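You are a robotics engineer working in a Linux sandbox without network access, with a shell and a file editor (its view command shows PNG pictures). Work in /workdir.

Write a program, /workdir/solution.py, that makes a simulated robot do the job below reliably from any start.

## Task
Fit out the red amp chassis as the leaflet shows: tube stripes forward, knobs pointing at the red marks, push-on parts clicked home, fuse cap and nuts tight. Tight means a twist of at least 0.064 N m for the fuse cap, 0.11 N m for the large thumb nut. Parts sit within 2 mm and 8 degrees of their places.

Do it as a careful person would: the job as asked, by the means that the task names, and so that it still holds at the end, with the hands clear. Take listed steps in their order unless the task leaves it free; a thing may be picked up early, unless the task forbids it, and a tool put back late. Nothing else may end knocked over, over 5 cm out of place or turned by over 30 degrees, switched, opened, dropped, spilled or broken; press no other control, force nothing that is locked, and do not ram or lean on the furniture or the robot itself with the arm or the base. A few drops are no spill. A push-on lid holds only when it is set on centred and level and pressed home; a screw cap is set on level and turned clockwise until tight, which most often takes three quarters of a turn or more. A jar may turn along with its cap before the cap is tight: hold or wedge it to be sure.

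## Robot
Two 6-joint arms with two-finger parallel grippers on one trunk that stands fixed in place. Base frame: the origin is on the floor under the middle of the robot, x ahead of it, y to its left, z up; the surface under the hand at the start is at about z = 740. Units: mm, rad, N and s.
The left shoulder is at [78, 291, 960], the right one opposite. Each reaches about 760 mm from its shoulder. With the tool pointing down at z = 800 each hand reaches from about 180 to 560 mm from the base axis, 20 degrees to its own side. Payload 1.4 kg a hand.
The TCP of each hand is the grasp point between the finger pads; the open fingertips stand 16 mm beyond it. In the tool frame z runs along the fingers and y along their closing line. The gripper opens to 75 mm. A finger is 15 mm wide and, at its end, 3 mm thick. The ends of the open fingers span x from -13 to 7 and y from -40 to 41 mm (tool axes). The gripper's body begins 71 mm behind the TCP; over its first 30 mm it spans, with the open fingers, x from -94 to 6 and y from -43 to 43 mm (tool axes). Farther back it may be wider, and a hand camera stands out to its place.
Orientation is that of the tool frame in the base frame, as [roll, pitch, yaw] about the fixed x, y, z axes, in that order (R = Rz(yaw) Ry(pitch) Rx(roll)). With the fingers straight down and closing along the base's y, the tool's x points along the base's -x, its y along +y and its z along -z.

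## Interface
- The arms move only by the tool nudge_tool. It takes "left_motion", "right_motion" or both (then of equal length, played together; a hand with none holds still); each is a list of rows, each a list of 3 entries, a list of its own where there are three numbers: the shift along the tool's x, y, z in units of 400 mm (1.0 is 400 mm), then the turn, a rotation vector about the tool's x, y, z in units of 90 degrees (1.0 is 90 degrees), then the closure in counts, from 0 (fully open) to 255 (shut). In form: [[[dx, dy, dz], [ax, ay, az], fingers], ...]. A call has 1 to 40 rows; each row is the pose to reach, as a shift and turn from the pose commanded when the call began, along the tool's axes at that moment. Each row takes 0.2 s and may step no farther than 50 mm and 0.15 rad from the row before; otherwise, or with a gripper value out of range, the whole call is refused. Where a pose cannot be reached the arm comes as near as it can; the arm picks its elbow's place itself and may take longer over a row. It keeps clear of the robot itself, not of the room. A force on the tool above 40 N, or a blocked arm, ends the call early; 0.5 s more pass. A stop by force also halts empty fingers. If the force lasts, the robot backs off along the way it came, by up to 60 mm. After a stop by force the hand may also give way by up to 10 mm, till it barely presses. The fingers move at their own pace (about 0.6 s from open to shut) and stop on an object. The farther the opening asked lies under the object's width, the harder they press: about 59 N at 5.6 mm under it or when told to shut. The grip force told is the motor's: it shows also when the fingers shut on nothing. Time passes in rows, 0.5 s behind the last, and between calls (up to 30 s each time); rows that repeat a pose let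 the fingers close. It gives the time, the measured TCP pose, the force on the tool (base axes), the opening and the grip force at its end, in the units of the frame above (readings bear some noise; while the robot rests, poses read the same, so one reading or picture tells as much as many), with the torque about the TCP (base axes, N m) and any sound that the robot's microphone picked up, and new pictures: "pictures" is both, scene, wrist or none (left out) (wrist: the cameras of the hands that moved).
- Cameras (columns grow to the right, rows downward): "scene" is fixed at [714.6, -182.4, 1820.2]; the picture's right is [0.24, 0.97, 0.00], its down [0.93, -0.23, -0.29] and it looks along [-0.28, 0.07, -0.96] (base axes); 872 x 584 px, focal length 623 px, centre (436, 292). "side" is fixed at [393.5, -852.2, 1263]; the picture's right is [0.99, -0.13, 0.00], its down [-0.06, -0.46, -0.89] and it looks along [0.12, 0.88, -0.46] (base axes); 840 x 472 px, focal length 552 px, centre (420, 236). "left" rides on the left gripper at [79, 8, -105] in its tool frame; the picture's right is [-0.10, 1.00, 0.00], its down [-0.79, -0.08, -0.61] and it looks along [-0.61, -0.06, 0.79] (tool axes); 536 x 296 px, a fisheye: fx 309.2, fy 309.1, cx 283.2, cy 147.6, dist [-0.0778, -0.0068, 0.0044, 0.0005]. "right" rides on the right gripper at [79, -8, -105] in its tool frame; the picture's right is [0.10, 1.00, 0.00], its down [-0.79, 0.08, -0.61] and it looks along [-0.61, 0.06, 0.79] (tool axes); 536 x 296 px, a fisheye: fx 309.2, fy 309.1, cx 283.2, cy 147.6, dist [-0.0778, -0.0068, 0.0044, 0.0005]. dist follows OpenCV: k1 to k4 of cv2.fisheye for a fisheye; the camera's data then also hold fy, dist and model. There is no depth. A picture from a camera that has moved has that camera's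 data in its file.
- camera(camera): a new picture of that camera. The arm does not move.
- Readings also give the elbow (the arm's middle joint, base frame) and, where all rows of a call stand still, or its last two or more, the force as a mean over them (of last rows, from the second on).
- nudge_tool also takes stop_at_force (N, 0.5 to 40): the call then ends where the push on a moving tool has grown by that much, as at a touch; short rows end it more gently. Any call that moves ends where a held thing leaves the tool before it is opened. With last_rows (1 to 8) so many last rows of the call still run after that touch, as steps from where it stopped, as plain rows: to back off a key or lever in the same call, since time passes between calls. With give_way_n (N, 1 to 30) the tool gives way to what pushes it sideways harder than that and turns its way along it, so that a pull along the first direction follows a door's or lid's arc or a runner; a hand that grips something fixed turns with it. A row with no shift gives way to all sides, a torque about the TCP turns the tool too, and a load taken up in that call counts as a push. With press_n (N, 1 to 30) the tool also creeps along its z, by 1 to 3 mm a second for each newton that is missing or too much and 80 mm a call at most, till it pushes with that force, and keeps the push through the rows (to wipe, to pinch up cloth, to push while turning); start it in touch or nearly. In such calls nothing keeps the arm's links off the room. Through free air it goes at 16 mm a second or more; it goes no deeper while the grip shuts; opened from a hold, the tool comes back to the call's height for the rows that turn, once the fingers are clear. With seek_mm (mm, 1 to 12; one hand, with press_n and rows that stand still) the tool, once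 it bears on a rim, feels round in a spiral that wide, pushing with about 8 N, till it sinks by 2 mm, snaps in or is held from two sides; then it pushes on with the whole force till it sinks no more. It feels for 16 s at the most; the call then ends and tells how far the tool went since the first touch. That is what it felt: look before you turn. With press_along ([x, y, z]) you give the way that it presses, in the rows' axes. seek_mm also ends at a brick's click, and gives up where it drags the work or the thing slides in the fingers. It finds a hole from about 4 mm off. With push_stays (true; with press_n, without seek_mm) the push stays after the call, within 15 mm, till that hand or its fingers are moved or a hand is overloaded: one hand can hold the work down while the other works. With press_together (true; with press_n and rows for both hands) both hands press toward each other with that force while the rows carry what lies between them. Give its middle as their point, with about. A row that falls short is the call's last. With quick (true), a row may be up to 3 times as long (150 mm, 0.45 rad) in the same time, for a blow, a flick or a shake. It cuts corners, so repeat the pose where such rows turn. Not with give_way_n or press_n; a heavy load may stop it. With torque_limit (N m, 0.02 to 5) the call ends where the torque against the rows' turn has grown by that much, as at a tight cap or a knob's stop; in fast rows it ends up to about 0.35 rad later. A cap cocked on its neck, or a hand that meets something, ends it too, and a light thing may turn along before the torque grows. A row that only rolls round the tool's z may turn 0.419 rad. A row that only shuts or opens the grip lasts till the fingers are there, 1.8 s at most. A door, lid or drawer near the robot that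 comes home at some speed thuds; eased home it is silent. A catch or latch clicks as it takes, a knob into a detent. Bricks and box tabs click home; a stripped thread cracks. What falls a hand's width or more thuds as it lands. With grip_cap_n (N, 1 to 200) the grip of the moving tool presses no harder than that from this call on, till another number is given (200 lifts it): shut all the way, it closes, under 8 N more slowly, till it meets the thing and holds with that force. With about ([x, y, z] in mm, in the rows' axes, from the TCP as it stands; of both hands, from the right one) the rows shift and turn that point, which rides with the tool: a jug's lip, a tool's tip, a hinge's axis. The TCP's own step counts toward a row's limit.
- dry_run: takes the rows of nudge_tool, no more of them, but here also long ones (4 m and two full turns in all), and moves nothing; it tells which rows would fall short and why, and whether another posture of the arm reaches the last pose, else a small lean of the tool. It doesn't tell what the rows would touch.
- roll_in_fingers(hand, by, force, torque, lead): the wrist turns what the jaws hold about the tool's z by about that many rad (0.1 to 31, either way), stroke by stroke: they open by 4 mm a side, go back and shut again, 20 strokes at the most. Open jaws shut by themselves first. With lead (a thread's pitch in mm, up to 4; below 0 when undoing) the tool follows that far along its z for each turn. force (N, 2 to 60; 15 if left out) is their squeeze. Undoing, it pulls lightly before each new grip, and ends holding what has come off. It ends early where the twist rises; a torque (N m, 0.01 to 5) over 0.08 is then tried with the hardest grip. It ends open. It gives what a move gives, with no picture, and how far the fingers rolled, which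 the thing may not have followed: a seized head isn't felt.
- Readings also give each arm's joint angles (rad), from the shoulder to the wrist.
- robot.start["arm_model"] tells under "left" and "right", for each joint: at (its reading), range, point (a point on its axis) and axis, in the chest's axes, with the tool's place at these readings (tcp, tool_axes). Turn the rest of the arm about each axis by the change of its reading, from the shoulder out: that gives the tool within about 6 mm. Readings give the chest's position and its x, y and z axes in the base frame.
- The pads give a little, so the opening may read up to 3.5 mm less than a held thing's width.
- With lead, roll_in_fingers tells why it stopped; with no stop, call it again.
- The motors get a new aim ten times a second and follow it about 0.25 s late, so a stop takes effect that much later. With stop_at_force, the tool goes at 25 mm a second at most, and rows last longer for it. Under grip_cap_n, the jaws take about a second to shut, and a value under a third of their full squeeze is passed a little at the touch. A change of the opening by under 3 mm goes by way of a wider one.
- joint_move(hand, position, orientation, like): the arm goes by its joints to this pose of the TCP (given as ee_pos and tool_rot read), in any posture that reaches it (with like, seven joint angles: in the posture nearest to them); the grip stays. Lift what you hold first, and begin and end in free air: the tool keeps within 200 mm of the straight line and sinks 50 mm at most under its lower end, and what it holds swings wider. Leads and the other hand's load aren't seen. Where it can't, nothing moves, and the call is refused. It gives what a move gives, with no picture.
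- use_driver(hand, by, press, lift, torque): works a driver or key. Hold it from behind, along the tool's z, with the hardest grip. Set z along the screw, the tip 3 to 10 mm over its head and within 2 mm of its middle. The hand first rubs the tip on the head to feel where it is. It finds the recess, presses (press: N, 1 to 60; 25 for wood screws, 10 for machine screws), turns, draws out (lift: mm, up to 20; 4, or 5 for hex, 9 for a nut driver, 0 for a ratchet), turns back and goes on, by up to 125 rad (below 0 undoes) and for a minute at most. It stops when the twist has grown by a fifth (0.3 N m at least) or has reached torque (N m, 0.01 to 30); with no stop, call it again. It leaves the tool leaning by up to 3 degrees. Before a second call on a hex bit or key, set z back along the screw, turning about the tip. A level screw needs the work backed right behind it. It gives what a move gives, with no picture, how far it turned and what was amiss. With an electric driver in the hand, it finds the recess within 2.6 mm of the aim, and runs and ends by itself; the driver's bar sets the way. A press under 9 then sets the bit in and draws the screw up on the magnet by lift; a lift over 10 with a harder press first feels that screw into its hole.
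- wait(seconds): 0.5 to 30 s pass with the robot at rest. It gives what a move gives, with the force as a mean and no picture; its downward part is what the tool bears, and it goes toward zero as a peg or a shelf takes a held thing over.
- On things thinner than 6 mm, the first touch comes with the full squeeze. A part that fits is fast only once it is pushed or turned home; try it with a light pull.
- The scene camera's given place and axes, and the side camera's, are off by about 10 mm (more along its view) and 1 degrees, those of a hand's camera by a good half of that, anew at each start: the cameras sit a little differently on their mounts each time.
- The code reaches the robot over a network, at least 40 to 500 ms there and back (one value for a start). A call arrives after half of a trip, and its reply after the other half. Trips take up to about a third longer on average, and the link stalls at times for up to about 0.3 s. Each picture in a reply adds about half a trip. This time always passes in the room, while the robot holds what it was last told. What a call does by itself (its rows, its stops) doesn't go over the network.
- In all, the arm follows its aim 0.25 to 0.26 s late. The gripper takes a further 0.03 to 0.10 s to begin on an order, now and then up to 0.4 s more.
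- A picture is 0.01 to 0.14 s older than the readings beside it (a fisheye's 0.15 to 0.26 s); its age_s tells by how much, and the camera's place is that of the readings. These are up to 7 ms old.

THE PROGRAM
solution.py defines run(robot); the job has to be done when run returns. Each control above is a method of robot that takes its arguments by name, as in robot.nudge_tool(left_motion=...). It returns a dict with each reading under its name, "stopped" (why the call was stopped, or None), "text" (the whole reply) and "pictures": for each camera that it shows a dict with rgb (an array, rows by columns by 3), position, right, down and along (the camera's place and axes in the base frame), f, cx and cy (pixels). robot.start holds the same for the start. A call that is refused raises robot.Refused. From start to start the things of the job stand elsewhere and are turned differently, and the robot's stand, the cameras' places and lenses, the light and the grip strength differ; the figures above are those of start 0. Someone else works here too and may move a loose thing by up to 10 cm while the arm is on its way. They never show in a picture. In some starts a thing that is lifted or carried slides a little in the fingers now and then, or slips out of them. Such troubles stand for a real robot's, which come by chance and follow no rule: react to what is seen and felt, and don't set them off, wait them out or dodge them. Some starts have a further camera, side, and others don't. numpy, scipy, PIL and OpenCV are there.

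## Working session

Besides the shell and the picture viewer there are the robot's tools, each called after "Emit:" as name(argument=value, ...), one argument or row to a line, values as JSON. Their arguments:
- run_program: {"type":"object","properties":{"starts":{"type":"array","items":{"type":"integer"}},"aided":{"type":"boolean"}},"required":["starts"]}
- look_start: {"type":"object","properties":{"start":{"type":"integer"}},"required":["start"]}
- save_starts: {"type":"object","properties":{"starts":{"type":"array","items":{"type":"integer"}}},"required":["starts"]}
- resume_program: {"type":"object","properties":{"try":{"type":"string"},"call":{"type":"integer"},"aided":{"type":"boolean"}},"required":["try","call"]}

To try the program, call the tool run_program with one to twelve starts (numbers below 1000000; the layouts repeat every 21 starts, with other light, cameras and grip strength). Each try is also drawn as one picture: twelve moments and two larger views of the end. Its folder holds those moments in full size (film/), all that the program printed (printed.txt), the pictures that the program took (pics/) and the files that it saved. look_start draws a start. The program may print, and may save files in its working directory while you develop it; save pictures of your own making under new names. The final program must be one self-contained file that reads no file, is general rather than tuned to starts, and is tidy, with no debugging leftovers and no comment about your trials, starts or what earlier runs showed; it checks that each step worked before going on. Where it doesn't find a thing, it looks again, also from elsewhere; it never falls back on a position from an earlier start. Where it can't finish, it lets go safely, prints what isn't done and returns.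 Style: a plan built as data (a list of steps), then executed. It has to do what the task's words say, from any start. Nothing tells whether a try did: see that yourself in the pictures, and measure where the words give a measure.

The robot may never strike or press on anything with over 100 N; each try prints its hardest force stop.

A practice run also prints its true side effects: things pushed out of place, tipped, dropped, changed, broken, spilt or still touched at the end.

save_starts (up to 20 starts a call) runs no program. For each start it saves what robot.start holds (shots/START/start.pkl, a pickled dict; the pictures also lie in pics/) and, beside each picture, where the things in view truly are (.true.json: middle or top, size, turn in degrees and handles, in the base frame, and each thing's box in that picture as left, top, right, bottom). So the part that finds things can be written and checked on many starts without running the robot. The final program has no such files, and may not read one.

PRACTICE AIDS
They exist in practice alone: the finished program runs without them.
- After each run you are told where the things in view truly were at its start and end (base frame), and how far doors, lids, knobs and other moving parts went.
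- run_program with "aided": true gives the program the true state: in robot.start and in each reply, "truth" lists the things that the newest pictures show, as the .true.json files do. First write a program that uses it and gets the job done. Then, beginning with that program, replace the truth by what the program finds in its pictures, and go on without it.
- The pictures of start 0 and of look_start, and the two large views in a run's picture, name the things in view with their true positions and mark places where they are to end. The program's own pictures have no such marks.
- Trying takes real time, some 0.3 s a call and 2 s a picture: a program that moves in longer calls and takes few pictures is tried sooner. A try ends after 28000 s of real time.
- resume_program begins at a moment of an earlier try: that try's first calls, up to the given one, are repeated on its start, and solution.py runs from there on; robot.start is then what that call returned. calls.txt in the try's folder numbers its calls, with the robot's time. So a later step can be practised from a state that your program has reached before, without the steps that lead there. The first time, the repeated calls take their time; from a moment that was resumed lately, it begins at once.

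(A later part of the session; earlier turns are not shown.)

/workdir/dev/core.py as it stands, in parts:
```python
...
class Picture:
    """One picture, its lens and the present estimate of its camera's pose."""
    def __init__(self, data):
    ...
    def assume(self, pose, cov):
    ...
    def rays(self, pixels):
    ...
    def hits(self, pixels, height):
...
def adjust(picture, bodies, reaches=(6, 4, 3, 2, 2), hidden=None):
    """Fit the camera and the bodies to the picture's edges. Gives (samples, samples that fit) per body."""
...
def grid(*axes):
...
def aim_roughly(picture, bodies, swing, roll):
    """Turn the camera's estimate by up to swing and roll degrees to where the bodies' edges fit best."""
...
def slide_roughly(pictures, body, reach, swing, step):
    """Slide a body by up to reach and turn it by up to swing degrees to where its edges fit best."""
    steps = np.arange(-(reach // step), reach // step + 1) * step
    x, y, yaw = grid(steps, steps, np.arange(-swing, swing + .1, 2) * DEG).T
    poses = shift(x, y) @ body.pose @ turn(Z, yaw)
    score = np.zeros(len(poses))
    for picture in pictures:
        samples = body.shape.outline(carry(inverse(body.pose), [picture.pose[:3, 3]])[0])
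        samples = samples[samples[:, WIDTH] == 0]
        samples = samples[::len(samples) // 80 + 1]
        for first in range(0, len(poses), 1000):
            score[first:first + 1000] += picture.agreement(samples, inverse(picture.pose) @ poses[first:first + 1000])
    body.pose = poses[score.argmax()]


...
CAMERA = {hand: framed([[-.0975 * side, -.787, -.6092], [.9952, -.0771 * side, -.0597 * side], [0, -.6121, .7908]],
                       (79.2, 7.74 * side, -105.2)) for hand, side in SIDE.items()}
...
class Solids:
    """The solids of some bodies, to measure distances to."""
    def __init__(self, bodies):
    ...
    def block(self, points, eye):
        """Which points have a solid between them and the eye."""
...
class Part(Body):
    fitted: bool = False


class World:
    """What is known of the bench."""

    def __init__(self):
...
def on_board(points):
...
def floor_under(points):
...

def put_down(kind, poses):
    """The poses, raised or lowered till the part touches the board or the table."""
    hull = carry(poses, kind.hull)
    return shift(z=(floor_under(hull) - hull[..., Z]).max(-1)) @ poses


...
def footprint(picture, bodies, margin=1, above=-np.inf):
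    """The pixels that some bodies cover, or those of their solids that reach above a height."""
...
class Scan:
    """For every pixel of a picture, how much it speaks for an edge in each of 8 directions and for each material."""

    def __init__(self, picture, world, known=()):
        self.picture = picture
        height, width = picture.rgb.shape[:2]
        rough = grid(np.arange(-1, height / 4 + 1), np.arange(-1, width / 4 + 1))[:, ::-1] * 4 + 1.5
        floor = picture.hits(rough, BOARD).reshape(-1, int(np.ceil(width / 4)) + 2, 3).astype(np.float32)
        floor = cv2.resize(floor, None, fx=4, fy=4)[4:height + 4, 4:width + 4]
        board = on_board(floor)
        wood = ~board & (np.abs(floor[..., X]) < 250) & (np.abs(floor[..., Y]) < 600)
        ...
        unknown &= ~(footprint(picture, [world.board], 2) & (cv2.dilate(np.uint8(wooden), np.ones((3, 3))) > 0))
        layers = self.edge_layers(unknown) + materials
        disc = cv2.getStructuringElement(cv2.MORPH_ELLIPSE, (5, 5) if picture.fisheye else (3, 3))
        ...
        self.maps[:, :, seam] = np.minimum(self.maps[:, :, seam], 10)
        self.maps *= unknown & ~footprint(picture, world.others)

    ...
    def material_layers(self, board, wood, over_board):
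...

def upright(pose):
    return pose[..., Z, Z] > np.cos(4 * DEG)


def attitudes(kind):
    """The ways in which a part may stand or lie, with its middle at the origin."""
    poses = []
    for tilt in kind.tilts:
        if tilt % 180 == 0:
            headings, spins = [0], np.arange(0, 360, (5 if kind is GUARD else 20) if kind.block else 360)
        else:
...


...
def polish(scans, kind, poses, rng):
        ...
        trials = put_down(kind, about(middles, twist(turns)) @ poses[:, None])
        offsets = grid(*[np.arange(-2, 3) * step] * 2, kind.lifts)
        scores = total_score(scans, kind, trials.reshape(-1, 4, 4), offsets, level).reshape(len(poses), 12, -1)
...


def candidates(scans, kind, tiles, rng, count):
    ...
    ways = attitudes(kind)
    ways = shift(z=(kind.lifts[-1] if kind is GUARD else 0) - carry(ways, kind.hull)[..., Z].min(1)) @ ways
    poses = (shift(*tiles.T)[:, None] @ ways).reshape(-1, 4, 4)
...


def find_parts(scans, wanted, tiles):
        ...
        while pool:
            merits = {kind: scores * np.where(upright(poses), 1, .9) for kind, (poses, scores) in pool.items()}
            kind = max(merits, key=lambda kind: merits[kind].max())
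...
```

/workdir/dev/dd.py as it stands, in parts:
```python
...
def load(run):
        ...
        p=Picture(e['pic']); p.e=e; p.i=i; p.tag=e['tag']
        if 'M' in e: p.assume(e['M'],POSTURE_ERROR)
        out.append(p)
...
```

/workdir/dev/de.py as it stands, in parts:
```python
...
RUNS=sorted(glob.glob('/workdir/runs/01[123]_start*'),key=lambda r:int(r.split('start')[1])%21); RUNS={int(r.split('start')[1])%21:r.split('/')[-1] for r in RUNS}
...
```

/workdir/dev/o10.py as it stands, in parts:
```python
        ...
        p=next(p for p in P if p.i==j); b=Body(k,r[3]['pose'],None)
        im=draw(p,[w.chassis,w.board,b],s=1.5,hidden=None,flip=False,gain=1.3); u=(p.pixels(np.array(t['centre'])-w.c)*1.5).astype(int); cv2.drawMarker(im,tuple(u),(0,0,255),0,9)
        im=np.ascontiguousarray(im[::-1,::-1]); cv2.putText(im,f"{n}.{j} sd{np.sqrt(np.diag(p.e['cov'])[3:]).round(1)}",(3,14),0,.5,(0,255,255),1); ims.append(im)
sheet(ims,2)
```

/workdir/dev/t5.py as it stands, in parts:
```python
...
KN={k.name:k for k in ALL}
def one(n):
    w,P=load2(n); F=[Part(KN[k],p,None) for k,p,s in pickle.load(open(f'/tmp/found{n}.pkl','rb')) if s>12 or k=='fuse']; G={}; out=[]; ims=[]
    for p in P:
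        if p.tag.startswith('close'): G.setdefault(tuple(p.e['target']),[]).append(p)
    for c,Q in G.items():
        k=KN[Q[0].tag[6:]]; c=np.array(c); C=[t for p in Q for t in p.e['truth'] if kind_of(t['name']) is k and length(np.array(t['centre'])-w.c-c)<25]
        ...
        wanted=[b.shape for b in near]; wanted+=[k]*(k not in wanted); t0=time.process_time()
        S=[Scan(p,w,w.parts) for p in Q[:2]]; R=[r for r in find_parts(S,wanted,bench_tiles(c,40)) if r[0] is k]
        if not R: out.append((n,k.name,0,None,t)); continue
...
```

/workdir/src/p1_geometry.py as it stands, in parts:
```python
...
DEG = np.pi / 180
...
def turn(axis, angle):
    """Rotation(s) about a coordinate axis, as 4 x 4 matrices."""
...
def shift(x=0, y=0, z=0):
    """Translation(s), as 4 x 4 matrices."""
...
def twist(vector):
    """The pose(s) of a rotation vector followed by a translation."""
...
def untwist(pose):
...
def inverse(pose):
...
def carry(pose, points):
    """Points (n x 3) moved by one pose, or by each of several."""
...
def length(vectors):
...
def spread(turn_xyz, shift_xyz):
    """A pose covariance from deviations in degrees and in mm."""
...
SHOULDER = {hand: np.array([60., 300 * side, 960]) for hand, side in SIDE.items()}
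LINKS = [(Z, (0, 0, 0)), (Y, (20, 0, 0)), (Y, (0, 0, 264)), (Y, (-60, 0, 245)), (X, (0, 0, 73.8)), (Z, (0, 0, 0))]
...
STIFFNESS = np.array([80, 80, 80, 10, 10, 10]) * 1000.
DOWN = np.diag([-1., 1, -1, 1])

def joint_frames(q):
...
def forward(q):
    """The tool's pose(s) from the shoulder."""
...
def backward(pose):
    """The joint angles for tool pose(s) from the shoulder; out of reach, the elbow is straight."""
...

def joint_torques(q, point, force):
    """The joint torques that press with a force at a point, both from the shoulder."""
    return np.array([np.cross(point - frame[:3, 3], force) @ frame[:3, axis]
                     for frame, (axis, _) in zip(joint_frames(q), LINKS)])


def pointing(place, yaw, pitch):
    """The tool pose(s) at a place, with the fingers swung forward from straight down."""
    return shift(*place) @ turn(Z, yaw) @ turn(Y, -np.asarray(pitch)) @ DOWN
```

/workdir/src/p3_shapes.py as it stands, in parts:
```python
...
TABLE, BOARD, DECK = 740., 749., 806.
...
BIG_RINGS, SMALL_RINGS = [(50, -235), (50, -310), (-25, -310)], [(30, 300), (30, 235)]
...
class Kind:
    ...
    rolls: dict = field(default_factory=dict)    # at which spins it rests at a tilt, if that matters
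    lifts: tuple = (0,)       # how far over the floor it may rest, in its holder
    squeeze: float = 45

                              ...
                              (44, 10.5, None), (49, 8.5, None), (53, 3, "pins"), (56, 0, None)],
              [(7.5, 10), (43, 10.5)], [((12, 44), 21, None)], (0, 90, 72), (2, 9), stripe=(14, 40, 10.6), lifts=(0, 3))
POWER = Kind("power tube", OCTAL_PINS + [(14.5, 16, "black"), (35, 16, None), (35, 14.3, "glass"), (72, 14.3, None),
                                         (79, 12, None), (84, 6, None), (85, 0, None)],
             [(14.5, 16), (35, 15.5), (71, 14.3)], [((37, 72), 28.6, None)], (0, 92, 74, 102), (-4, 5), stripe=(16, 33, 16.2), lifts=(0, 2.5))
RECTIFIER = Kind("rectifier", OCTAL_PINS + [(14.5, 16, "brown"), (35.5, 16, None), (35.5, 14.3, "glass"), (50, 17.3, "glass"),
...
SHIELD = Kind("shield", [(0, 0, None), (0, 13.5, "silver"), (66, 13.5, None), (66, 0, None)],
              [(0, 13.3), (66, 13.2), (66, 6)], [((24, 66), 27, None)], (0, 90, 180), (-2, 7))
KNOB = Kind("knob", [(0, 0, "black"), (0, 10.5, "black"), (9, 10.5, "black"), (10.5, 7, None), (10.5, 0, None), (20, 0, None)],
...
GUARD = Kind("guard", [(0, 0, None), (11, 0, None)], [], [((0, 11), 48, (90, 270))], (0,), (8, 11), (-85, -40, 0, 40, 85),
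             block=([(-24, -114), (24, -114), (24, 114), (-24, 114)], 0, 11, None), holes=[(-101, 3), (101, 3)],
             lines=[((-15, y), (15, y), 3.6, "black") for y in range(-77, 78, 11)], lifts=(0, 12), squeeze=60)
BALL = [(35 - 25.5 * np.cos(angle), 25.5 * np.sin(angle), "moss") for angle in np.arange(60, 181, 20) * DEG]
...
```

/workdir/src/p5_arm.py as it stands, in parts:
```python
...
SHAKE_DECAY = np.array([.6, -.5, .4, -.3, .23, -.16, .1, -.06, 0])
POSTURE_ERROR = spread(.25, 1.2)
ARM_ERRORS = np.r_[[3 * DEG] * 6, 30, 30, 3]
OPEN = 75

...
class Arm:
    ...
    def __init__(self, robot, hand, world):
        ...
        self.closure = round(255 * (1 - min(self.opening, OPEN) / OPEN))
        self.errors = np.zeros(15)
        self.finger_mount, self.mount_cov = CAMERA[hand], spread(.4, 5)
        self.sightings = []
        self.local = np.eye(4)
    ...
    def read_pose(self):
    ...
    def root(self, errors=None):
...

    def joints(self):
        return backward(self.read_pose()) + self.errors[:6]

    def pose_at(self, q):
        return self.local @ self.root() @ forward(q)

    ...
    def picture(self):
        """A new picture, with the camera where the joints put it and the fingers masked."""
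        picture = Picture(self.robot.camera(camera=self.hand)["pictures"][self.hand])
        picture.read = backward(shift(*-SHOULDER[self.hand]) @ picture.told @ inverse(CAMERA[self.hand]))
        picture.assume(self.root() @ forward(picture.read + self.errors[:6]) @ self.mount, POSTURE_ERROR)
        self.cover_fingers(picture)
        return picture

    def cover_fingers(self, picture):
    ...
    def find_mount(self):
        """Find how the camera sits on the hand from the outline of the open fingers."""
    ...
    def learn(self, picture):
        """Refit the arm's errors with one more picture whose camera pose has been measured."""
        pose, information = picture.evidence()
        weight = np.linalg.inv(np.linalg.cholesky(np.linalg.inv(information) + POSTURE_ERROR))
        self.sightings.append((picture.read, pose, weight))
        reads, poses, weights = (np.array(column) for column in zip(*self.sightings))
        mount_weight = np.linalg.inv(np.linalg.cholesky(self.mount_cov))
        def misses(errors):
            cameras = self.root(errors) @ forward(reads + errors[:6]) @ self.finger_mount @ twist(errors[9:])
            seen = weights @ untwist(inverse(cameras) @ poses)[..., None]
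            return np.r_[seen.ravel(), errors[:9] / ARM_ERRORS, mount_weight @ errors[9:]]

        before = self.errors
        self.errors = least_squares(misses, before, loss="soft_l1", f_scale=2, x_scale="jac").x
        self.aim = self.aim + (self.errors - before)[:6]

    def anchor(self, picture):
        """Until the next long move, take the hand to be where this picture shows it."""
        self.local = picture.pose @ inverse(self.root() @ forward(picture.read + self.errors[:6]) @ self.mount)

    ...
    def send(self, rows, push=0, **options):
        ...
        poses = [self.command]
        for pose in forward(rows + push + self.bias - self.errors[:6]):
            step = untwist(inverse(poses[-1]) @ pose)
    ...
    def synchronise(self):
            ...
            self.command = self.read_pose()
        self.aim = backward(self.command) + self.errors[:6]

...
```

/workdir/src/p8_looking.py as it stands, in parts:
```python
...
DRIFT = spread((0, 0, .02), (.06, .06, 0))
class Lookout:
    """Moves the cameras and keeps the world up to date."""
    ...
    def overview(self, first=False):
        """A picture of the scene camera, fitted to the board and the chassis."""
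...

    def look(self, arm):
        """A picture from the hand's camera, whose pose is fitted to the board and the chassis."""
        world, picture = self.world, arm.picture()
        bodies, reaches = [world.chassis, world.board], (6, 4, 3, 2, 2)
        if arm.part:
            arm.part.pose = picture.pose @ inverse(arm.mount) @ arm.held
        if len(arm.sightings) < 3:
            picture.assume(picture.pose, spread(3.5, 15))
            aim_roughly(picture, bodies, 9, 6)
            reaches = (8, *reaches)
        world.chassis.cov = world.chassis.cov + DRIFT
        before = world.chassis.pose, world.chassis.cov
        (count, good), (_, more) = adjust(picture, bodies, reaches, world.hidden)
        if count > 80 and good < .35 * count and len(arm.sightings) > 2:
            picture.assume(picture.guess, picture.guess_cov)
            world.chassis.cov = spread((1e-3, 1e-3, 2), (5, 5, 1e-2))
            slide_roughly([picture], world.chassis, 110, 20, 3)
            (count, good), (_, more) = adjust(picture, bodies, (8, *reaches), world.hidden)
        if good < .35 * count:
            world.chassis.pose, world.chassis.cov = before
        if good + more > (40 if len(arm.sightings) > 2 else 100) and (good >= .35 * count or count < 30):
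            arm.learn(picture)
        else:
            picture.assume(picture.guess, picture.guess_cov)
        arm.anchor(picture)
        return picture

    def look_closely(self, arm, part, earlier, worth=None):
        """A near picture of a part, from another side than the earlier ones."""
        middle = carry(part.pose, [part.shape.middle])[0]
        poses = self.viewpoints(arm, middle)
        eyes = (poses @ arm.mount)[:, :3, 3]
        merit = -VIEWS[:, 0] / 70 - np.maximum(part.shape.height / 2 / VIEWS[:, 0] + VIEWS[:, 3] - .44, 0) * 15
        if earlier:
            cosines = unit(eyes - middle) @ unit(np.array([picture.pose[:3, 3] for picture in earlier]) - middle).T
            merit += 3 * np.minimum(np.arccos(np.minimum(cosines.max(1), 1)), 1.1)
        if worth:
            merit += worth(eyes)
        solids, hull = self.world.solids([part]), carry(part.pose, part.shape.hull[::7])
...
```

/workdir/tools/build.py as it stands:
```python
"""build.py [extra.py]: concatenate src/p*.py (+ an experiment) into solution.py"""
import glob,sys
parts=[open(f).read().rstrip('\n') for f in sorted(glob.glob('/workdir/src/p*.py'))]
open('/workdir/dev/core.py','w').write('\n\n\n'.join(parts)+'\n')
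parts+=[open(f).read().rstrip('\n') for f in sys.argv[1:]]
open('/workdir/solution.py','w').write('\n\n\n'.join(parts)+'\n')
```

```bash
cd /workdir; python3 - <<'E'
import re
def sub(f,a,b,n=1):
    s=open(f).read(); assert s.count(a)>=1,(f,a); open(f,'w').write(s.replace(a,b) if n==0 else s.replace(a,b,n))
sub('src/p1_geometry.py','''def joint_torques(q, point, force):
    """The joint torques that press with a force at a point, both from the shoulder."""
    return np.array([np.cross(point - frame[:3, 3], force) @ frame[:3, axis]
                     for frame, (axis, _) in zip(joint_frames(q), LINKS)])
''','''def joint_torques(q, point, force):
    """The joint torques that press with a force at a point, both from the shoulder."""
    return np.stack([(np.cross(point - frame[..., :3, 3], force) * frame[..., :3, axis]).sum(-1)
                     for frame, (axis, _) in zip(joint_frames(q), LINKS)], -1)


def sag(q):
    """How far the hand's weight bends each joint beyond its reading."""
    return GIVE * joint_torques(q, carry(joint_frames(q)[-1], [(0, 0, 70)])[..., 0, :], (0, 0, -1))
''')
sub('src/p1_geometry.py','''DOWN = np''','''GIVE = np.array([0, .09, .1, .38, .79, 0]) * DEG / 100
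DOWN = np''')
f='src/p5_arm.py'
sub(f,'''POSTURE_ERROR = spread(.25, 1.2)
ARM_ERRORS = np.r_[[3 * DEG] * 6, 30, 30, 3]
''','''JOINT_PLAY = np.array([.15, .06, .08, .15, .2, .3]) * DEG
ARM_ERRORS = np.r_[np.array([1.5, .8, .8, 2.5, 2.5, 3]) * DEG, 30, 30, 2.5]
STAND_LEAN = turn(Y, -.84 * DEG)
''')
sub(f,'''        self.errors = np.zeros(15)
        self.finger_mount, self.mount_cov = CAMERA[hand], spread(.4, 5)
''','''        self.errors, self.errors_cov = np.zeros(15), np.diag(np.r_[ARM_ERRORS, np.zeros(6)] ** 2)
        self.finger_mount, self.mount_cov = CAMERA[hand], spread(.4, 5)
''')
sub(f,'''[6:9])

    def joints(self):
        return backward(self.read_pose()) + self.errors[:6]
''','''[6:9]) @ STAND_LEAN

    def offsets(self, q):
        return self.errors[:6] + sag(q)

    def joints(self, read_pose=None):
        read = backward(self.read_pose() if read_pose is None else read_pose)
        return read + self.offsets(read)
''')
sub(f,'''        picture = Picture(self.robot.camera(camera=self.hand)["pictures"][self.hand])
        picture.read = backward(shift(*-SHOULDER[self.hand]) @ picture.told @ inverse(CAMERA[self.hand]))
        picture.assume(self.root() @ forward(picture.read + self.errors[:6]) @ self.mount, POSTURE_ERROR)
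        self.cover_fingers(picture)
        return picture
''','''        now = self.read_pose()
        for _ in range(3):
            picture = Picture(self.robot.camera(camera=self.hand)["pictures"][self.hand])
            before, now = now, shift(*-SHOULDER[self.hand]) @ picture.told @ inverse(CAMERA[self.hand])
            if length((now - before)[:3, 3]) < 1.2:
                break
        picture.joints = backward(now) + sag(backward(now))
        pose = self.camera_at(picture.joints, self.errors)
        slopes = np.transpose([untwist(inverse(pose) @ self.camera_at(picture.joints, self.errors + step))
                               for step in np.eye(15) * 1e-5]) * 1e5
        picture.play = slopes[:, :6] * JOINT_PLAY ** 2 @ slopes[:, :6].T + spread(.06, .4)
        picture.assume(pose, picture.play + 2 * slopes @ self.errors_cov @ slopes.T)
        self.cover_fingers(picture)
        return picture

    def camera_at(self, q, errors):
        return self.root(errors) @ forward(q + errors[:6]) @ self.finger_mount @ twist(errors[9:])
''')
sub(f,'''np.linalg.inv(information) + POSTURE_ERROR))
        self.sightings.append((picture.read, pose, weight))
        reads, poses''','''np.linalg.inv(information) + picture.play))
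        self.sightings.append((picture.joints, pose, weight))
        joints, poses''')
sub(f,'''            cameras = self.root(errors) @ forward(reads + errors[:6]) @ self.finger_mount @ twist(errors[9:])
            seen = weights @ untwist(inverse(cameras) @ poses)[..., None]
''','''            seen = weights @ untwist(inverse(self.camera_at(joints, errors)) @ poses)[..., None]
''')
sub(f,'''        before = self.errors
        self.errors = least_squares(misses, before, loss="soft_l1", f_scale=2, x_scale="jac").x
        self.aim = self.aim + (self.errors - before)[:6]
''','''        fit = least_squares(misses, self.errors, loss="soft_l1", f_scale=2, x_scale="jac")
        self.aim = self.aim + (fit.x - self.errors)[:6]
        self.errors, self.errors_cov = fit.x, np.linalg.inv(fit.jac.T @ fit.jac)
''')
sub(f,'''inverse(self.root() @ forward(picture.read + self.errors[:6]) @ self.mount)''','''inverse(self.camera_at(picture.joints, self.errors))''')
sub(f,'''forward(rows + push + self.bias - self.errors[:6])''','''forward(rows + push + self.bias - self.offsets(rows))''')
sub(f,'''        self.aim = backward(self.command) + self.errors[:6]''','''        self.aim = self.joints(self.command)''')
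f='src/p8_looking.py'
s=open(f).read(); a=s.index('    def look(self'); b=s.index('    def look_closely')
s=s[:a]+'''    def look(self, arm):
        """A picture from the hand's camera, whose pose is fitted to the board and the chassis."""
        world, picture = self.world, arm.picture()
        chassis, learning = world.chassis, len(arm.sightings) < 3
        if arm.part:
            arm.part.pose = picture.pose @ inverse(arm.mount) @ arm.held
        known = chassis.pose, chassis.cov + DRIFT

        def register(search):
            chassis.pose, chassis.cov = known
            picture.assume(picture.guess, picture.guess_cov)
            if search == "chassis":
                chassis.cov = spread((1e-3, 1e-3, 2), (5, 5, 1e-2))
                slide_roughly([picture], chassis, 110, 20, 3)
            elif search:
                aim_roughly(picture, [chassis, world.board], *search)
            counts = adjust(picture, [chassis, world.board], (8, 6, 4, 3, 2, 2)[not search:], world.hidden)
            count, good = np.sum(counts, 0)
            return good - .35 * count, counts, (picture.pose, picture.cov, chassis.pose, chassis.cov)

        tries = [register((9, 6) if learning else None)]
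        (count, good), (others, more) = tries[0][1]
        if good + more < .5 * (count + others) and not learning:
            tries.append(register((1.5, 1.5)))
            if count > 80 and max(counts[0][1] for _, counts, _ in tries) < .35 * count:
                tries.append(register("chassis"))
                tries = tries[:2 + (tries[2][1][0][1] > max(.55 * tries[2][1][0][0], 60))]
        merit, _, result = max(tries, key=lambda entry: entry[0])
        if merit > (30 if learning else 2):
            picture.pose, picture.cov, chassis.pose, chassis.cov = result
            arm.learn(picture)
        else:
            picture.assume(picture.guess, picture.guess_cov)
            chassis.pose, chassis.cov = known
        arm.anchor(picture)
        return picture

'''+s[b:]
open(f,'w').write(s)
E
python3 tools/build.py; cd dev; sed -i "s/if 'M' in e: p.assume(e\['M'\],POSTURE_ERROR)/if 'M' in e: p.assume(e['M'],spread(.25,1.2))/" dd.py
cat > rp.py <<'E'
# replay logged pictures through Lookout.look; writes /workdir/dev/cache/poses{n}.pkl
from de import *
class Fake:
    def camera(s,camera): return dict(pictures={camera:s.e['pic']})
def one(n):
    L=pickle.load(open(f'/workdir/runs/{RUNS[n]}/log.pkl','rb')); R=Fake(); R.start=L[0]['read']; K=Lookout(R); w=K.world; out={}; s=''
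    F=[Part(KN[k],p,None) for k,p,sc in pickle.load(open(f'/tmp/found{n}.pkl','rb')) if sc>14]; st=[]
    for i,e in enumerate(L):
        R.e=e
        if e['cam']=='scene':
            p=K.overview(first=True); w.base=w.trunk.pose=next(x['base'] for x in L if 'base' in x)
        else:
            arm=K.arms[e['cam']=='right']; arm.reading=e['read']
            if 'M' not in e: arm.find_mount(); continue
            if e['tag']!='survey': w.parts=F
            w.easel.pose=e['easel']; k=len(arm.sightings); p=K.look(arm); d=untwist(inverse(p.guess)@p.pose); st.append((len(arm.sightings)-k,length(d[:3])/DEG,length(d[3:])))
        out[i]=(p.pose,p.cov,w.chassis.pose,arm.mount if i else None)
    pickle.dump(out,open(f'cache/poses{n}.pkl','wb')); return np.array(st)[[i for i in range(len(st)) if i>17]]
from t5 import KN
if __name__=='__main__':
    from multiprocessing import Pool
    os.makedirs('cache',exist_ok=True); S=np.vstack(Pool(2).map(one,range(21),1)); print(S[:,0].mean(),np.percentile(S[S[:,0]>0,1:],[50,90,99,100],axis=0))
E
time python3 rp.py
```

```text
0.9730893433799784 [[0.19 0.94]
 [0.34 1.75]
 [0.62 2.88]
 [0.95 6.74]]
real	1m57.996s
user	3m41.839s
sys	0m5.070s
```

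```bash
cd /workdir
cat > tools/ed.py <<'E'
def sub(f,a,b,n=1):
    f=f if '/' in f else __import__('glob').glob(f'/workdir/src/{f}*.py')[0]
    s=open(f).read(); assert s.count(a)>=1,(f,a); open(f,'w').write(s.replace(a,b) if n==0 else s.replace(a,b,n))
def between(f,a,b,new):
    f=f if '/' in f else __import__('glob').glob(f'/workdir/src/{f}*.py')[0]
    s=open(f).read(); i=s.index(a); j=s.index(b,i) if b else len(s); open(f,'w').write(s[:i]+new+s[j:])
E
PYTHONPATH=tools python3 - <<'E'
from ed import *
sub('p3','''    lifts: tuple = (0,)       # how far over the floor it may rest, in its holder
''','''    holders: tuple = ([(0, 0)], 0, 0)    # their places, within which distance they hold it, how high over the board
''')
sub('p3','lifts=(0, 3))','holders=(SMALL_RINGS, 7, 3.2))'); sub('p3','lifts=(0, 2.5))','holders=(BIG_RINGS, 8, 2.4))',0); sub('p3','lifts=(0, 12)','holders=([(-167, 0)], 45, 12)')
sub('p3','(0, 90, 180), (-2, 7))','(0, 90), (-2, 7))')
between('p4','def put_down',None,'''def upright(pose):
    return pose[..., Z, Z] > np.cos(4 * DEG)


def put_down(kind, poses):
    """The poses, raised or lowered till the part touches the board, the table or its holder."""
    hull, (places, reach, height) = carry(poses, kind.hull), kind.holders
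    in_holder = upright(poses) & (length(poses[..., None, :2, 3] - places).min(-1) < reach)
    return shift(z=(floor_under(hull) - hull[..., Z]).max(-1) + height * in_holder) @ poses
''')
between('p7','def upright','def attitudes','')
sub('p7','''    def __init__(self, picture, world, known=()):
''','''    def __init__(self, picture, world, known=(), focus=None):
        """Known parts and the fixtures do not count; with a focus, only where they stand before that place."""
''')
between('p7','        floor = picture.hits(rough','        layers = self.edge_layers','''
        def enlarged(values):
            values = values.reshape(-1, int(np.ceil(width / 4)) + 2, values.shape[-1]).astype(np.float32)
            return cv2.resize(values, None, fx=4, fy=4)[4:height + 4, 4:width + 4]

        floor = enlarged(picture.hits(rough, BOARD))
        board = on_board(floor)
        wood = ~board & (np.abs(floor[..., X]) < 250) & (np.abs(floor[..., Y]) < 600)
        unknown = (picture.covered == 0) & ~footprint(picture, [world.chassis, *world.others, *known], 2)
        backdrop, unknown = footprint(picture, [world.board]), unknown & ~footprint(picture, [world.board], above=800)
        materials = self.material_layers(board & unknown & ~backdrop, wood & unknown & ~backdrop, board)
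        if focus is not None:
            eye = picture.pose[:3, 3]
            points = eye + picture.rays(rough) * (length(focus - eye) - 10)
            unknown = (picture.covered == 0) & (enlarged(Solids([world.chassis, *world.others, *known]).block(points, eye)[:, None]) < .1)
            unknown &= ~footprint(picture, [part for part in known if length(part.middle - focus) < 60], 2)
        wooden = (self.tints[..., 1] > .22) & (self.tints[..., 2] > .3)
        unknown &= ~(footprint(picture, [world.board], 2) & (cv2.dilate(np.uint8(wooden), np.ones((3, 3))) > 0))
''')
sub('p7','self.maps *= unknown & ~footprint(picture, world.others)','self.maps *= unknown')
sub('p7','offsets = grid(*[np.arange(-2, 3) * step] * 2, kind.lifts)','offsets = grid(*[np.arange(-2, 3) * step] * 2, [0])')
sub('p7','(kind.lifts[-1] if kind is GUARD else 0)','kind.holders[2] * (kind is GUARD)')
sub('p7','np.where(upright(poses), 1, .9)','np.where(upright(poses), 1, .9 if kind.height > 50 else .78)')
sub('p4','''    fitted: bool = False
''','''    fitted: bool = False

    @property
    def middle(self):
        return carry(self.pose, [self.shape.middle])[0]
''')
sub('p7','''    for picture in pictures:
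        picture.assume(picture.pose, spread(.08, .3))
        fits += adjust(picture, [part], (4, 3, 2, 2), world.hidden)
''','''    for picture in pictures:
        picture.assume(picture.pose, picture.cov + spread(.05, .2))
        fits += adjust(picture, [part], (4, 3, 2, 2), world.hidden)
''')
sub('dev/de.py',"""    for p in P:
        p.pose=p.e['M']; p.assume(p.pose,p.e['cov'])
""","""    C=pickle.load(open(f'/workdir/dev/cache/poses{run}.pkl','rb')) if run in RUNS else None
    for p in P:
        if C: p.e['M'],p.e['cov'],p.e['chassis'],p.e['mount']=C[p.i]
        p.pose=p.e['M']; p.assume(p.pose,p.e['cov'])
""")
sub('dev/t5.py','Scan(p,w,w.parts)','Scan(p,w,w.parts,c)')
E
python3 tools/build.py; cd dev; time python3 t2.py | cut -c1-330
```

```text
0 20s guar:275 dish:78 cap:74 powe:64 prea:55 shie:52 shie:51 knob:36 rect:39 nut2:38 prea:27 powe:23[BAD d[-4. -9.  3.] t97/92] jewe:15 fuse:12 nut:10[BAD d[122. -85.  10.] t180/0] knob:29 knob:15[BAD d[  23. -261.    0.] t97/0]
1 21s guar:289 powe:94 dish:87 powe:83 cap:56 knob:54 rect:55 prea:45 knob:30 shie:29 nut:35[BAD d[ 1. -1.  3.] t35/0] nut2:32 jewe:18 fuse:14 shie:43 knob:16 prea:3[BAD d[-226. -333.    4.] t76/90]
2 17s guar:261 dish:80 nut2:64 cap:61 rect:67 powe:59 shie:59 powe:62 shie:52 knob:45 knob:36 nut:31 prea:14 jewe:17[BAD d[ 2.  0. -0.] t49/0] fuse:12 prea:11 knob:9[BAD d[2. 2. 1.] t86/29]
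3 16s guar:164[BAD d[ 1. 33.  0.] t0/0] powe:127 rect:131 shie:97 cap:92 dish:65 knob:55 nut:46 nut2:57 knob:32 prea:30 knob:29 powe:26 prea:22 shie:15 jewe:18 fuse:11
4 19s guar:294 dish:87 shie:70 powe:68 shie:64 powe:56 nut2:50 rect:55 knob:41 nut:32 cap:31 prea:26 prea:20 fuse:13 knob:31 knob:14 MISSING jewel
5 18s guar:254 rect:138 dish:78 cap:72 powe:66 knob:44 shie:43 knob:41 jewe:38 nut:35 nut2:35 powe:28[BAD d[ 31. -19.   1.] t91/92] prea:23 fuse:13 prea:12 shie:24 knob:21
6 16s guar:276 powe:96 rect:104 powe:87 cap:69 shie:62 shie:52 nut:39 dish:39[BAD [ 226. -312.]] nut2:49 knob:37 prea:31 jewe:29 prea:26 knob:22 fuse:13 knob:13
7 18s guar:192[BAD d[  1. -37.   0.] t0/0] rect:129[BAD d[1. 2. 6.] t78/87] powe:101 powe:92 cap:78 dish:73 shie:63 knob:55 nut:50 nut2:56 prea:37 prea:33 shie:22 fuse:14 jewe:12 knob:11[BAD d[ 192. -460.    0.] t0/0] knob:11[BAD d[ 190. -537.    0.] t90/0]
8 19s guar:337 rect:141 dish:88 powe:87 powe:80 shie:67 cap:62 knob:51 nut2:56 shie:34 knob:40 prea:28 prea:20 nut:26[BAD d[0. 0. 3.] t35/0] fuse:14 knob:24 MISSING jewel
9 18s guar:307 dish:82 powe:74 nut:71 shie:58 cap:44 powe:44[BAD d[-3. -0.  3.] t89/92] shie:33 knob:31 knob:30 nut:35[BAD d[-0. -1.  3.] t35/0] prea:24[BAD d[ -46. -627.  -15.] t102/0] prea:21 fuse:14 jewe:6[BAD d[-128.  599.   10.] t137/90] rect:36[BAD d[-1. -0.  8.] t74/87] knob:14
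10 16s guar:297 powe:86 nut:84 powe:79 rect:82 shie:68 knob:63 cap:56 nut:53[BAD d[ 0. -1.  3.] t35/0] knob:33 dish:31 knob:30 prea:29 shie:24 prea:16 fuse:13 jewe:5[BAD d[-23.  61.   9.] t49/137]
11 19s guar:266 powe:70 shie:58 cap:47 powe:45 prea:38 shie:36 jewe:31 nut2:37 nut:30[BAD d[2. 1. 0.] t180/0] dish:21[BAD [ 222. -304.]] rect:18 fuse:11 prea:8 knob:18 knob:11[BAD d[ 120. -522.    0.] t0/0] knob:11[BAD d[ 247. -550.    1.] t83/0]
12 17s guar:255 dish:83[BAD [  76. -418.]] cap:71 nut2:63 shie:56 powe:61 powe:59 knob:48 rect:50 knob:33 knob:31 nut:31 prea:26 prea:18 fuse:11 jewe:6[BAD d[ -6. 152.  10.] t90/90] shie:23
13 17s guar:317 rect:95 powe:88 dish:77 nut:73 cap:71 shie:67 knob:53 powe:49[BAD d[-3. -2.  3.] t85/92] nut2:49 jewe:27 knob:24 shie:21 prea:21 fuse:15 prea:11 knob:13[BAD d[ 286. -488.   10.] t92/110]
14 17s guar:274 dish:87 powe:80 shie:62 cap:59 shie:56 prea:50 nut2:50 rect:43 knob:37 nut:31 powe:33[BAD d[21.  1.  1.] t90/92] prea:28 knob:23 knob:17[BAD d[ 0.  1. -0.] t110/0] fuse:13 jewe:8
15 22s guar:295 dish:105[BAD [  60. -417.]] powe:104 powe:68 cap:60 shie:53 knob:47 nut:37[BAD d[ 2. -0.  3.] t35/0] prea:21 knob:19 jewe:19 nut:18 prea:15 fuse:8 shie:46 knob:10[BAD d[ 110. -490.    0.] t180/0] MISSING rectifier
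16 19s guar:281 rect:122 cap:77 powe:75 dish:73 nut:67 nut2:55 powe:52 prea:50 shie:42 knob:30 shie:22 knob:19 prea:15 fuse:14 jewe:14 knob:16
17 19s guar:312 rect:99 nut:86 powe:71 knob:65 nut2:61 cap:60 shie:54 dish:53[BAD [  80. -416.]] shie:48 jewe:43 prea:29 fuse:16 powe:16 prea:10 knob:25 knob:10[BAD d[  95. -430.    0.] t0/0]
18 18s guar:253 powe:84 dish:80 shie:74 cap:62 rect:66 powe:58 shie:47 knob:40 knob:37 nut2:44 jewe:28 prea:26 nut:23 prea:17 fuse:11 knob:22
19 19s guar:332 powe:120 dish:98[BAD [  62. -418.]] powe:81 shie:74 cap:70 rect:77 prea:43 nut2:55 knob:40 shie:28 prea:21 jewe:20 nut:16 knob:16 fuse:14 knob:14
20 19s guar:269 powe:106 powe:75 dish:69 shie:56 knob:51 knob:47 cap:46 nut2:37 prea:27 prea:23 nut2:19 knob:18 shie:11[BAD d[191.  68. -12.] t104/0] fuse:10 jewe:5 rect:54
real	3m26.624s
user	6m31.066s
sys	0m6.808s
```

```bash
cd /workdir/dev; sed -i 's/length(e\[.d.\])>2.5 or/length(e["d"])>3 or/' t6.py; python3 t5.py; python3 t6.py | cut -c1-420
```

```text
== preamp tube 40 missed []
  score [ 7. 13. 22.] d0 [ 0.03 -0.21  0.08] [0.6  0.78 0.31] d [ 0.12 -0.04  0.55] [0.44 0.49 0.41] fit [0.26 0.38 0.62] t0.9
  BAD 2.49 sc28 d[ 49.64 -48.07   0.12] t0/0 dy164
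  BAD 3.49 sc13 d[57.01  0.93  0.37] t0/0 dy-156
  BAD 4.49 sc30 d[ 6.42  8.64 -0.05] t0/0 dy96
  BAD 11.44 sc24 d[2.61 1.88 2.73] t90/90 dy93
  BAD 12.49 sc30 d[5.49 5.98 0.28] t0/0 dy52
  BAD 19.44 sc15 d[ 19.04 -30.34  -0.18] t0/0 dy-124
  BAD 19.49 sc25 d[ 7.34  3.45 -0.36] t0/0 dy-65
  BAD 20.44 sc14 d[ 9.84 -1.07 -7.06] t56/0 dy126
  BAD 20.49 sc9 d[ 6.08 -6.62  0.32] t0/0 dy7
  marks  0/5 0/-141 L12 0/121 2/-0 6/92(2.49) L16 0/-72 3/4 5/81(4.49) 5/3 0/141 0/-35 0/-119 0/-115 0/-63 0/104 0/-12 L0 7/-1 L3 0/-70 0/9 7/-5 0/11 8/-3 0/101 0/-115 0/-160 3/1 8/-0 0/-136 1/-49(17.50) 6/-89(17.55) 0/-12 8/0 0/101 3/-116(19.49) 0/-171 1/10(20.49)
== shield 39 missed [16]
  score [ 6. 14. 46.] d0 [-0.14  0.27  0.03] [0.85 1.23 0.15] d [ 0.19  0.14 -0.02] [0.48 0.74 0.39] fit [0.19 0.31 0.59] t0.9
  BAD 0.52 sc66 d[ 29.99 -56.75 -18.41] t88/0 dy-149
  BAD 3.52 sc16 d[23.74 17.64 -0.07] t0/0 dy37
  BAD 4.52 sc15 d[ 4.82 -1.72  0.06] t0/0 dy61
  BAD 6.52 sc35 d[11.76 -9.85  0.23] t0/0 dy-87
  BAD 7.47 sc12 d[-23.3  -18.53   3.33] t95/90 dy99
  BAD 7.52 sc11 d[-12.02  42.93   0.01] t0/0 dy61
  BAD 9.54 sc55 d[  5.17 -18.     0.07] t0/0 dy150
  BAD 10.49 sc15 d[ 3.66  8.65 -0.13] t0/0 dy137
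  BAD 14.47 sc65 d[5.69 0.11 0.23] t0/0 dy-178
  BAD 17.53 sc49 d[  3.74 -14.27  -0.16] t0/0 dy79
  BAD 18.47 sc25 d[36.27 14.51 -0.21] t0/0 dy-5
  BAD 19.52 sc50 d[63.86 12.68 -2.24] t75/0 dy-176
  marks  0:[0. 0.] 1:[5. 0.] 2:[0. 0.] 2:[0. 0.] 3:[-3.  0.] 4:[-3.  0.] 5:[-3.  0.] 6:[0. 0.] 7:[ 0. -3.] 7:[-3.  0.] 9:[1. 0.] 9:[-3.  0.] 10:[-3.  0.] 10:[0. 0.] 11:[0. 0.] 12:[0. 0.] 12:[-3.  0.] 13:[1. 0.] 14:[0. 0.] 14:[0. 0.] 15:[0. 0.] 15:[0. 5.] 17:[-3.  0.] 18:[-0.  0.] 19:[ 0. -3.] 19:[0. 0.]
== power tube 43 missed []
  score [21. 31. 57.] d0 [ 0.2  -0.08  0.02] [1.06 0.91 0.78] d [ 0.71 -0.02  0.05] [1.05 0.88 0.96] fit [0.3  0.41 0.53] t0.9
  BAD 3.26 sc67 d[ 0.02 -1.33  3.8 ] t96/101 dy81
  BAD 5.23 sc70 d[ 0.97 -2.87  0.32] t91/93 dy-78
  BAD 5.26 sc31 d[-1.26  0.19  3.31] t86/92 dy-116
  BAD 10.23 sc31 d[12.55 -2.61 -0.46] t0/0 dy102
  BAD 10.26 sc26 d[32.38 23.23 -0.34] t0/0 dy-96
  BAD 11.23 sc51 d[ 0.36 -1.35  3.02] t89/92 dy-92
  BAD 12.23 sc51 d[-2.13 -2.06  0.79] t101/101 dy-40
  BAD 13.23 sc56 d[-3.3  -2.88  0.91] t95/92 dy-157
  BAD 13.26 sc72 d[-0.1  -0.99  1.71] t90/101 dy-97
  BAD 14.23 sc21 d[21.71  0.73  0.92] t90/92 dy-96
  marks  L14 8/2 2/3 0/-25 L0 0/-73 0/-102 L0 8/-2 8/1 L3 L0 9/3 8/-3 0/-47 4/0 8/2 4/3 9/-2 L0 0/-147 0/-0 L2 8/3 L0 L4 L8 L3 L0 8/-0 8/-7(15.21) 8/2 21/1 7/6 0/-100 L0 L4 8/-1 3/2 0/-6 6/2 0/-2 8/2
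== rectifier 21 missed []
  score [32. 38. 61.] d0 [-0.09 -0.05  1.03] [0.84 1.3  0.6 ] d [ 0.14 -0.14 -0.13] [0.83 0.97 1.01] fit [0.32 0.46 0.59] t0.9
  BAD 1.29 sc74 d[-0.64  0.79 -3.58] t88/87 dy104
  BAD 4.29 sc32 d[-0.43 -0.59  0.4 ] t89/82 dy-96
  BAD 8.29 sc34 d[-0.16  1.09  0.49] t86/78 dy164
  BAD 10.29 sc119 d[ 2.8  -3.96  1.03] t87/87 dy133
  BAD 13.29 sc45 d[ 2.74 -1.3   0.36] t85/87 dy141
  marks  L0 L0 L0 L0 L0 L6 L0 L0 L0 L0 L0 L7 L0 L6 L8 L0 L0 L7 L0 L0 L0
== knob 56 missed [2, 7, 15]
  score [ 3. 13. 25.] d0 [ 0.59 -0.4   0.02] [0.9  1.15 0.09] d [ 1.   -0.53  0.04] [1.1  1.28 0.28] fit [0.28 0.37 0.55] t1.0
  BAD 0.54 sc13 d[0.92 1.62 0.17] t95/0 dy-152
  BAD 0.56 sc24 d[ 3.94 -0.93  0.21] t0/0 dy3
  BAD 0.58 sc24 d[ 3.44 -0.41 -0.14] t0/0 dy-1
  BAD 2.54 sc30 d[ 0.08 -3.57 -0.17] t0/0 dy-1
  BAD 4.54 sc17 d[-61.39   5.44  -7.63] t90/0 dy125
  BAD 5.58 sc21 d[5.19 1.99 0.14] t0/0 dy2
  BAD 7.58 sc3 d[-0.83 -3.96 -0.02] t89/90 dy-96
  BAD 9.58 sc54 d[29.74 70.76  0.09] t0/0 dy-4
  BAD 11.54 sc12 d[ 2.99 -1.31  0.27] t95/0 dy-15
  BAD 11.58 sc12 d[ 2.9   1.59 -0.14] t0/0 dy2
  BAD 12.58 sc17 d[ 3.8   0.42 -0.28] t0/0 dy-1
  BAD 13.54 sc36 d[ 2.48 -2.16 -0.85] t103/110 dy-141
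  BAD 13.56 sc19 d[-1.2   4.71  0.22] t180/0 dy3
  BAD 13.58 sc30 d[ 51.6  -36.13   0.18] t0/0 dy177
  BAD 14.54 sc14 d[ 5.24 -3.08  0.14] t0/0 dy-0
  BAD 15.56 sc19 d[ 1.78 -9.29  0.22] t180/0 dy-145
  BAD 16.54 sc34 d[ 3.25 -0.58 -0.06] t0/0 dy0
  BAD 17.62 sc28 d[-1.41 -2.    5.34] t95/110 dy137
  BAD 17.64 sc13 d[-4.12  0.28 -1.46] t109/0 dy156
  BAD 18.56 sc40 d[ 1.22 -0.77  0.13] t0/0 dy6
  BAD 18.58 sc10 d[ 3.85 -2.69  2.25] t31/0 dy-129
  BAD 19.54 sc14 d[ 0.96 -1.87  0.39] t0/0 dy-7
  BAD 19.56 sc26 d[ 1.23 -3.37 -0.04] t0/0 dy0
  BAD 20.58 sc11 d[0.13 3.75 1.56] t9/0 dy8
== jewel 15 missed [4, 7, 9, 10, 12]
  score [4. 5. 9.] d0 [0.77 0.08 0.53] [0.86 0.53 0.1 ] d [0.62 0.15 0.68] [0.67 0.52 0.28] fit [0.47 0.48 0.54] t0.8
  BAD 16.32 sc5 d[27.35 61.12  1.4 ] t134/0 dy12
== fuse cap 20 missed []
  score [14. 22. 28.] d0 [0.7  0.46 0.5 ] [0.79 0.93 0.  ] d [0.47 0.39 0.95] [0.5  0.43 0.21] fit [0.48 0.68 0.79] t0.9
== thumb nut 21 missed []
  score [10. 16. 23.] d0 [0.87 0.7  0.93] [1.05 0.84 0.86] d [0.6  0.6  1.19] [0.76 0.73 0.71] fit [0.54 0.56 0.75] t0.8
  BAD 0.36 sc19 d[-0.26 -0.17  2.83] t33/0 dy51
  BAD 1.36 sc29 d[0.73 0.77 2.5 ] t34/0 dy2
  BAD 6.36 sc23 d[ 59.71 -31.17   0.52] t0/0 dy-90
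  BAD 10.36 sc24 d[0.49 0.84 2.11] t36/0 dy53
  BAD 11.36 sc16 d[ 0.97  1.56 -0.06] t180/0 dy-77
  BAD 14.36 sc18 d[0.06 0.44 2.47] t35/0 dy129
  BAD 19.36 sc10 d[2.97 1.57 1.12] t0/0 dy-100
== guard 21 missed []
  score [15. 32. 66.] d0 [ 0.9  -0.16  0.5 ] [0.62 1.92 0.  ] d [ 0.68 -0.26  0.96] [0.44 1.08 0.21] fit [0.47 0.54 0.75] t1.1
  BAD 2.21 sc64 d[ 0.12 -5.33  1.4 ] t0/0 dy-180
  BAD 4.21 sc90 d[ 1.41 -4.66  1.2 ] t0/0 dy-0
  BAD 9.19 sc15 d[ 0.98 -3.51  0.66] t0/0 dy180
  BAD 11.21 sc77 d[ 1.1  11.6   0.83] t0/0 dy0
  BAD 13.21 sc59 d[ 0.29 10.42  1.11] t0/0 dy0
  BAD 14.21 sc49 d[ -0.06 -32.85   1.13] t0/0 dy180
  BAD 15.19 sc61 d[ 0.71 10.33  1.22] t0/0 dy180
  BAD 16.21 sc52 d[ 0.03 -5.98  0.7 ] t0/0 dy180
  BAD 18.21 sc29 d[1.02 4.54 0.87] t0/0 dy-179
  BAD 19.21 sc52 d[4.17 0.86 0.92] t0/0 dy180
  BAD 20.21 sc32 d[  0.49 -10.95   1.59] t0/0 dy180
== fuse 20 missed [5]
  score [3. 5. 7.] d0 [0.5  0.15 0.  ] [0.3  0.47 0.  ] d [0.4  0.01 0.39] [0.2  0.26 0.16] fit [0.52 0.63 0.7 ] t1.0
== dish 0 missed []
```

```bash
cd /workdir/dev; sed -i 's/s=1.5/s=1/; s/\*1.5).astype/*1).astype/; s/sheet(ims,2)/sheet(ims,4)/; s/ sd{np.sqrt(np.diag(p.e\[.cov.\])\[3:\]).round(1)}//; s/\[w.chassis,w.board,b\]/[b]/' o10.py; sed -i 's/ims.append(im)/ims.append(im[:,60:460])/; s/(3,14),0,.5/(63,14),0,.5/' o10.py; rm -f ../v/a.png; python3 o10.py 2.49 4.49 19.44 0.52 9.54 14.47 6.52 17.53
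```

```text
(no output)
```

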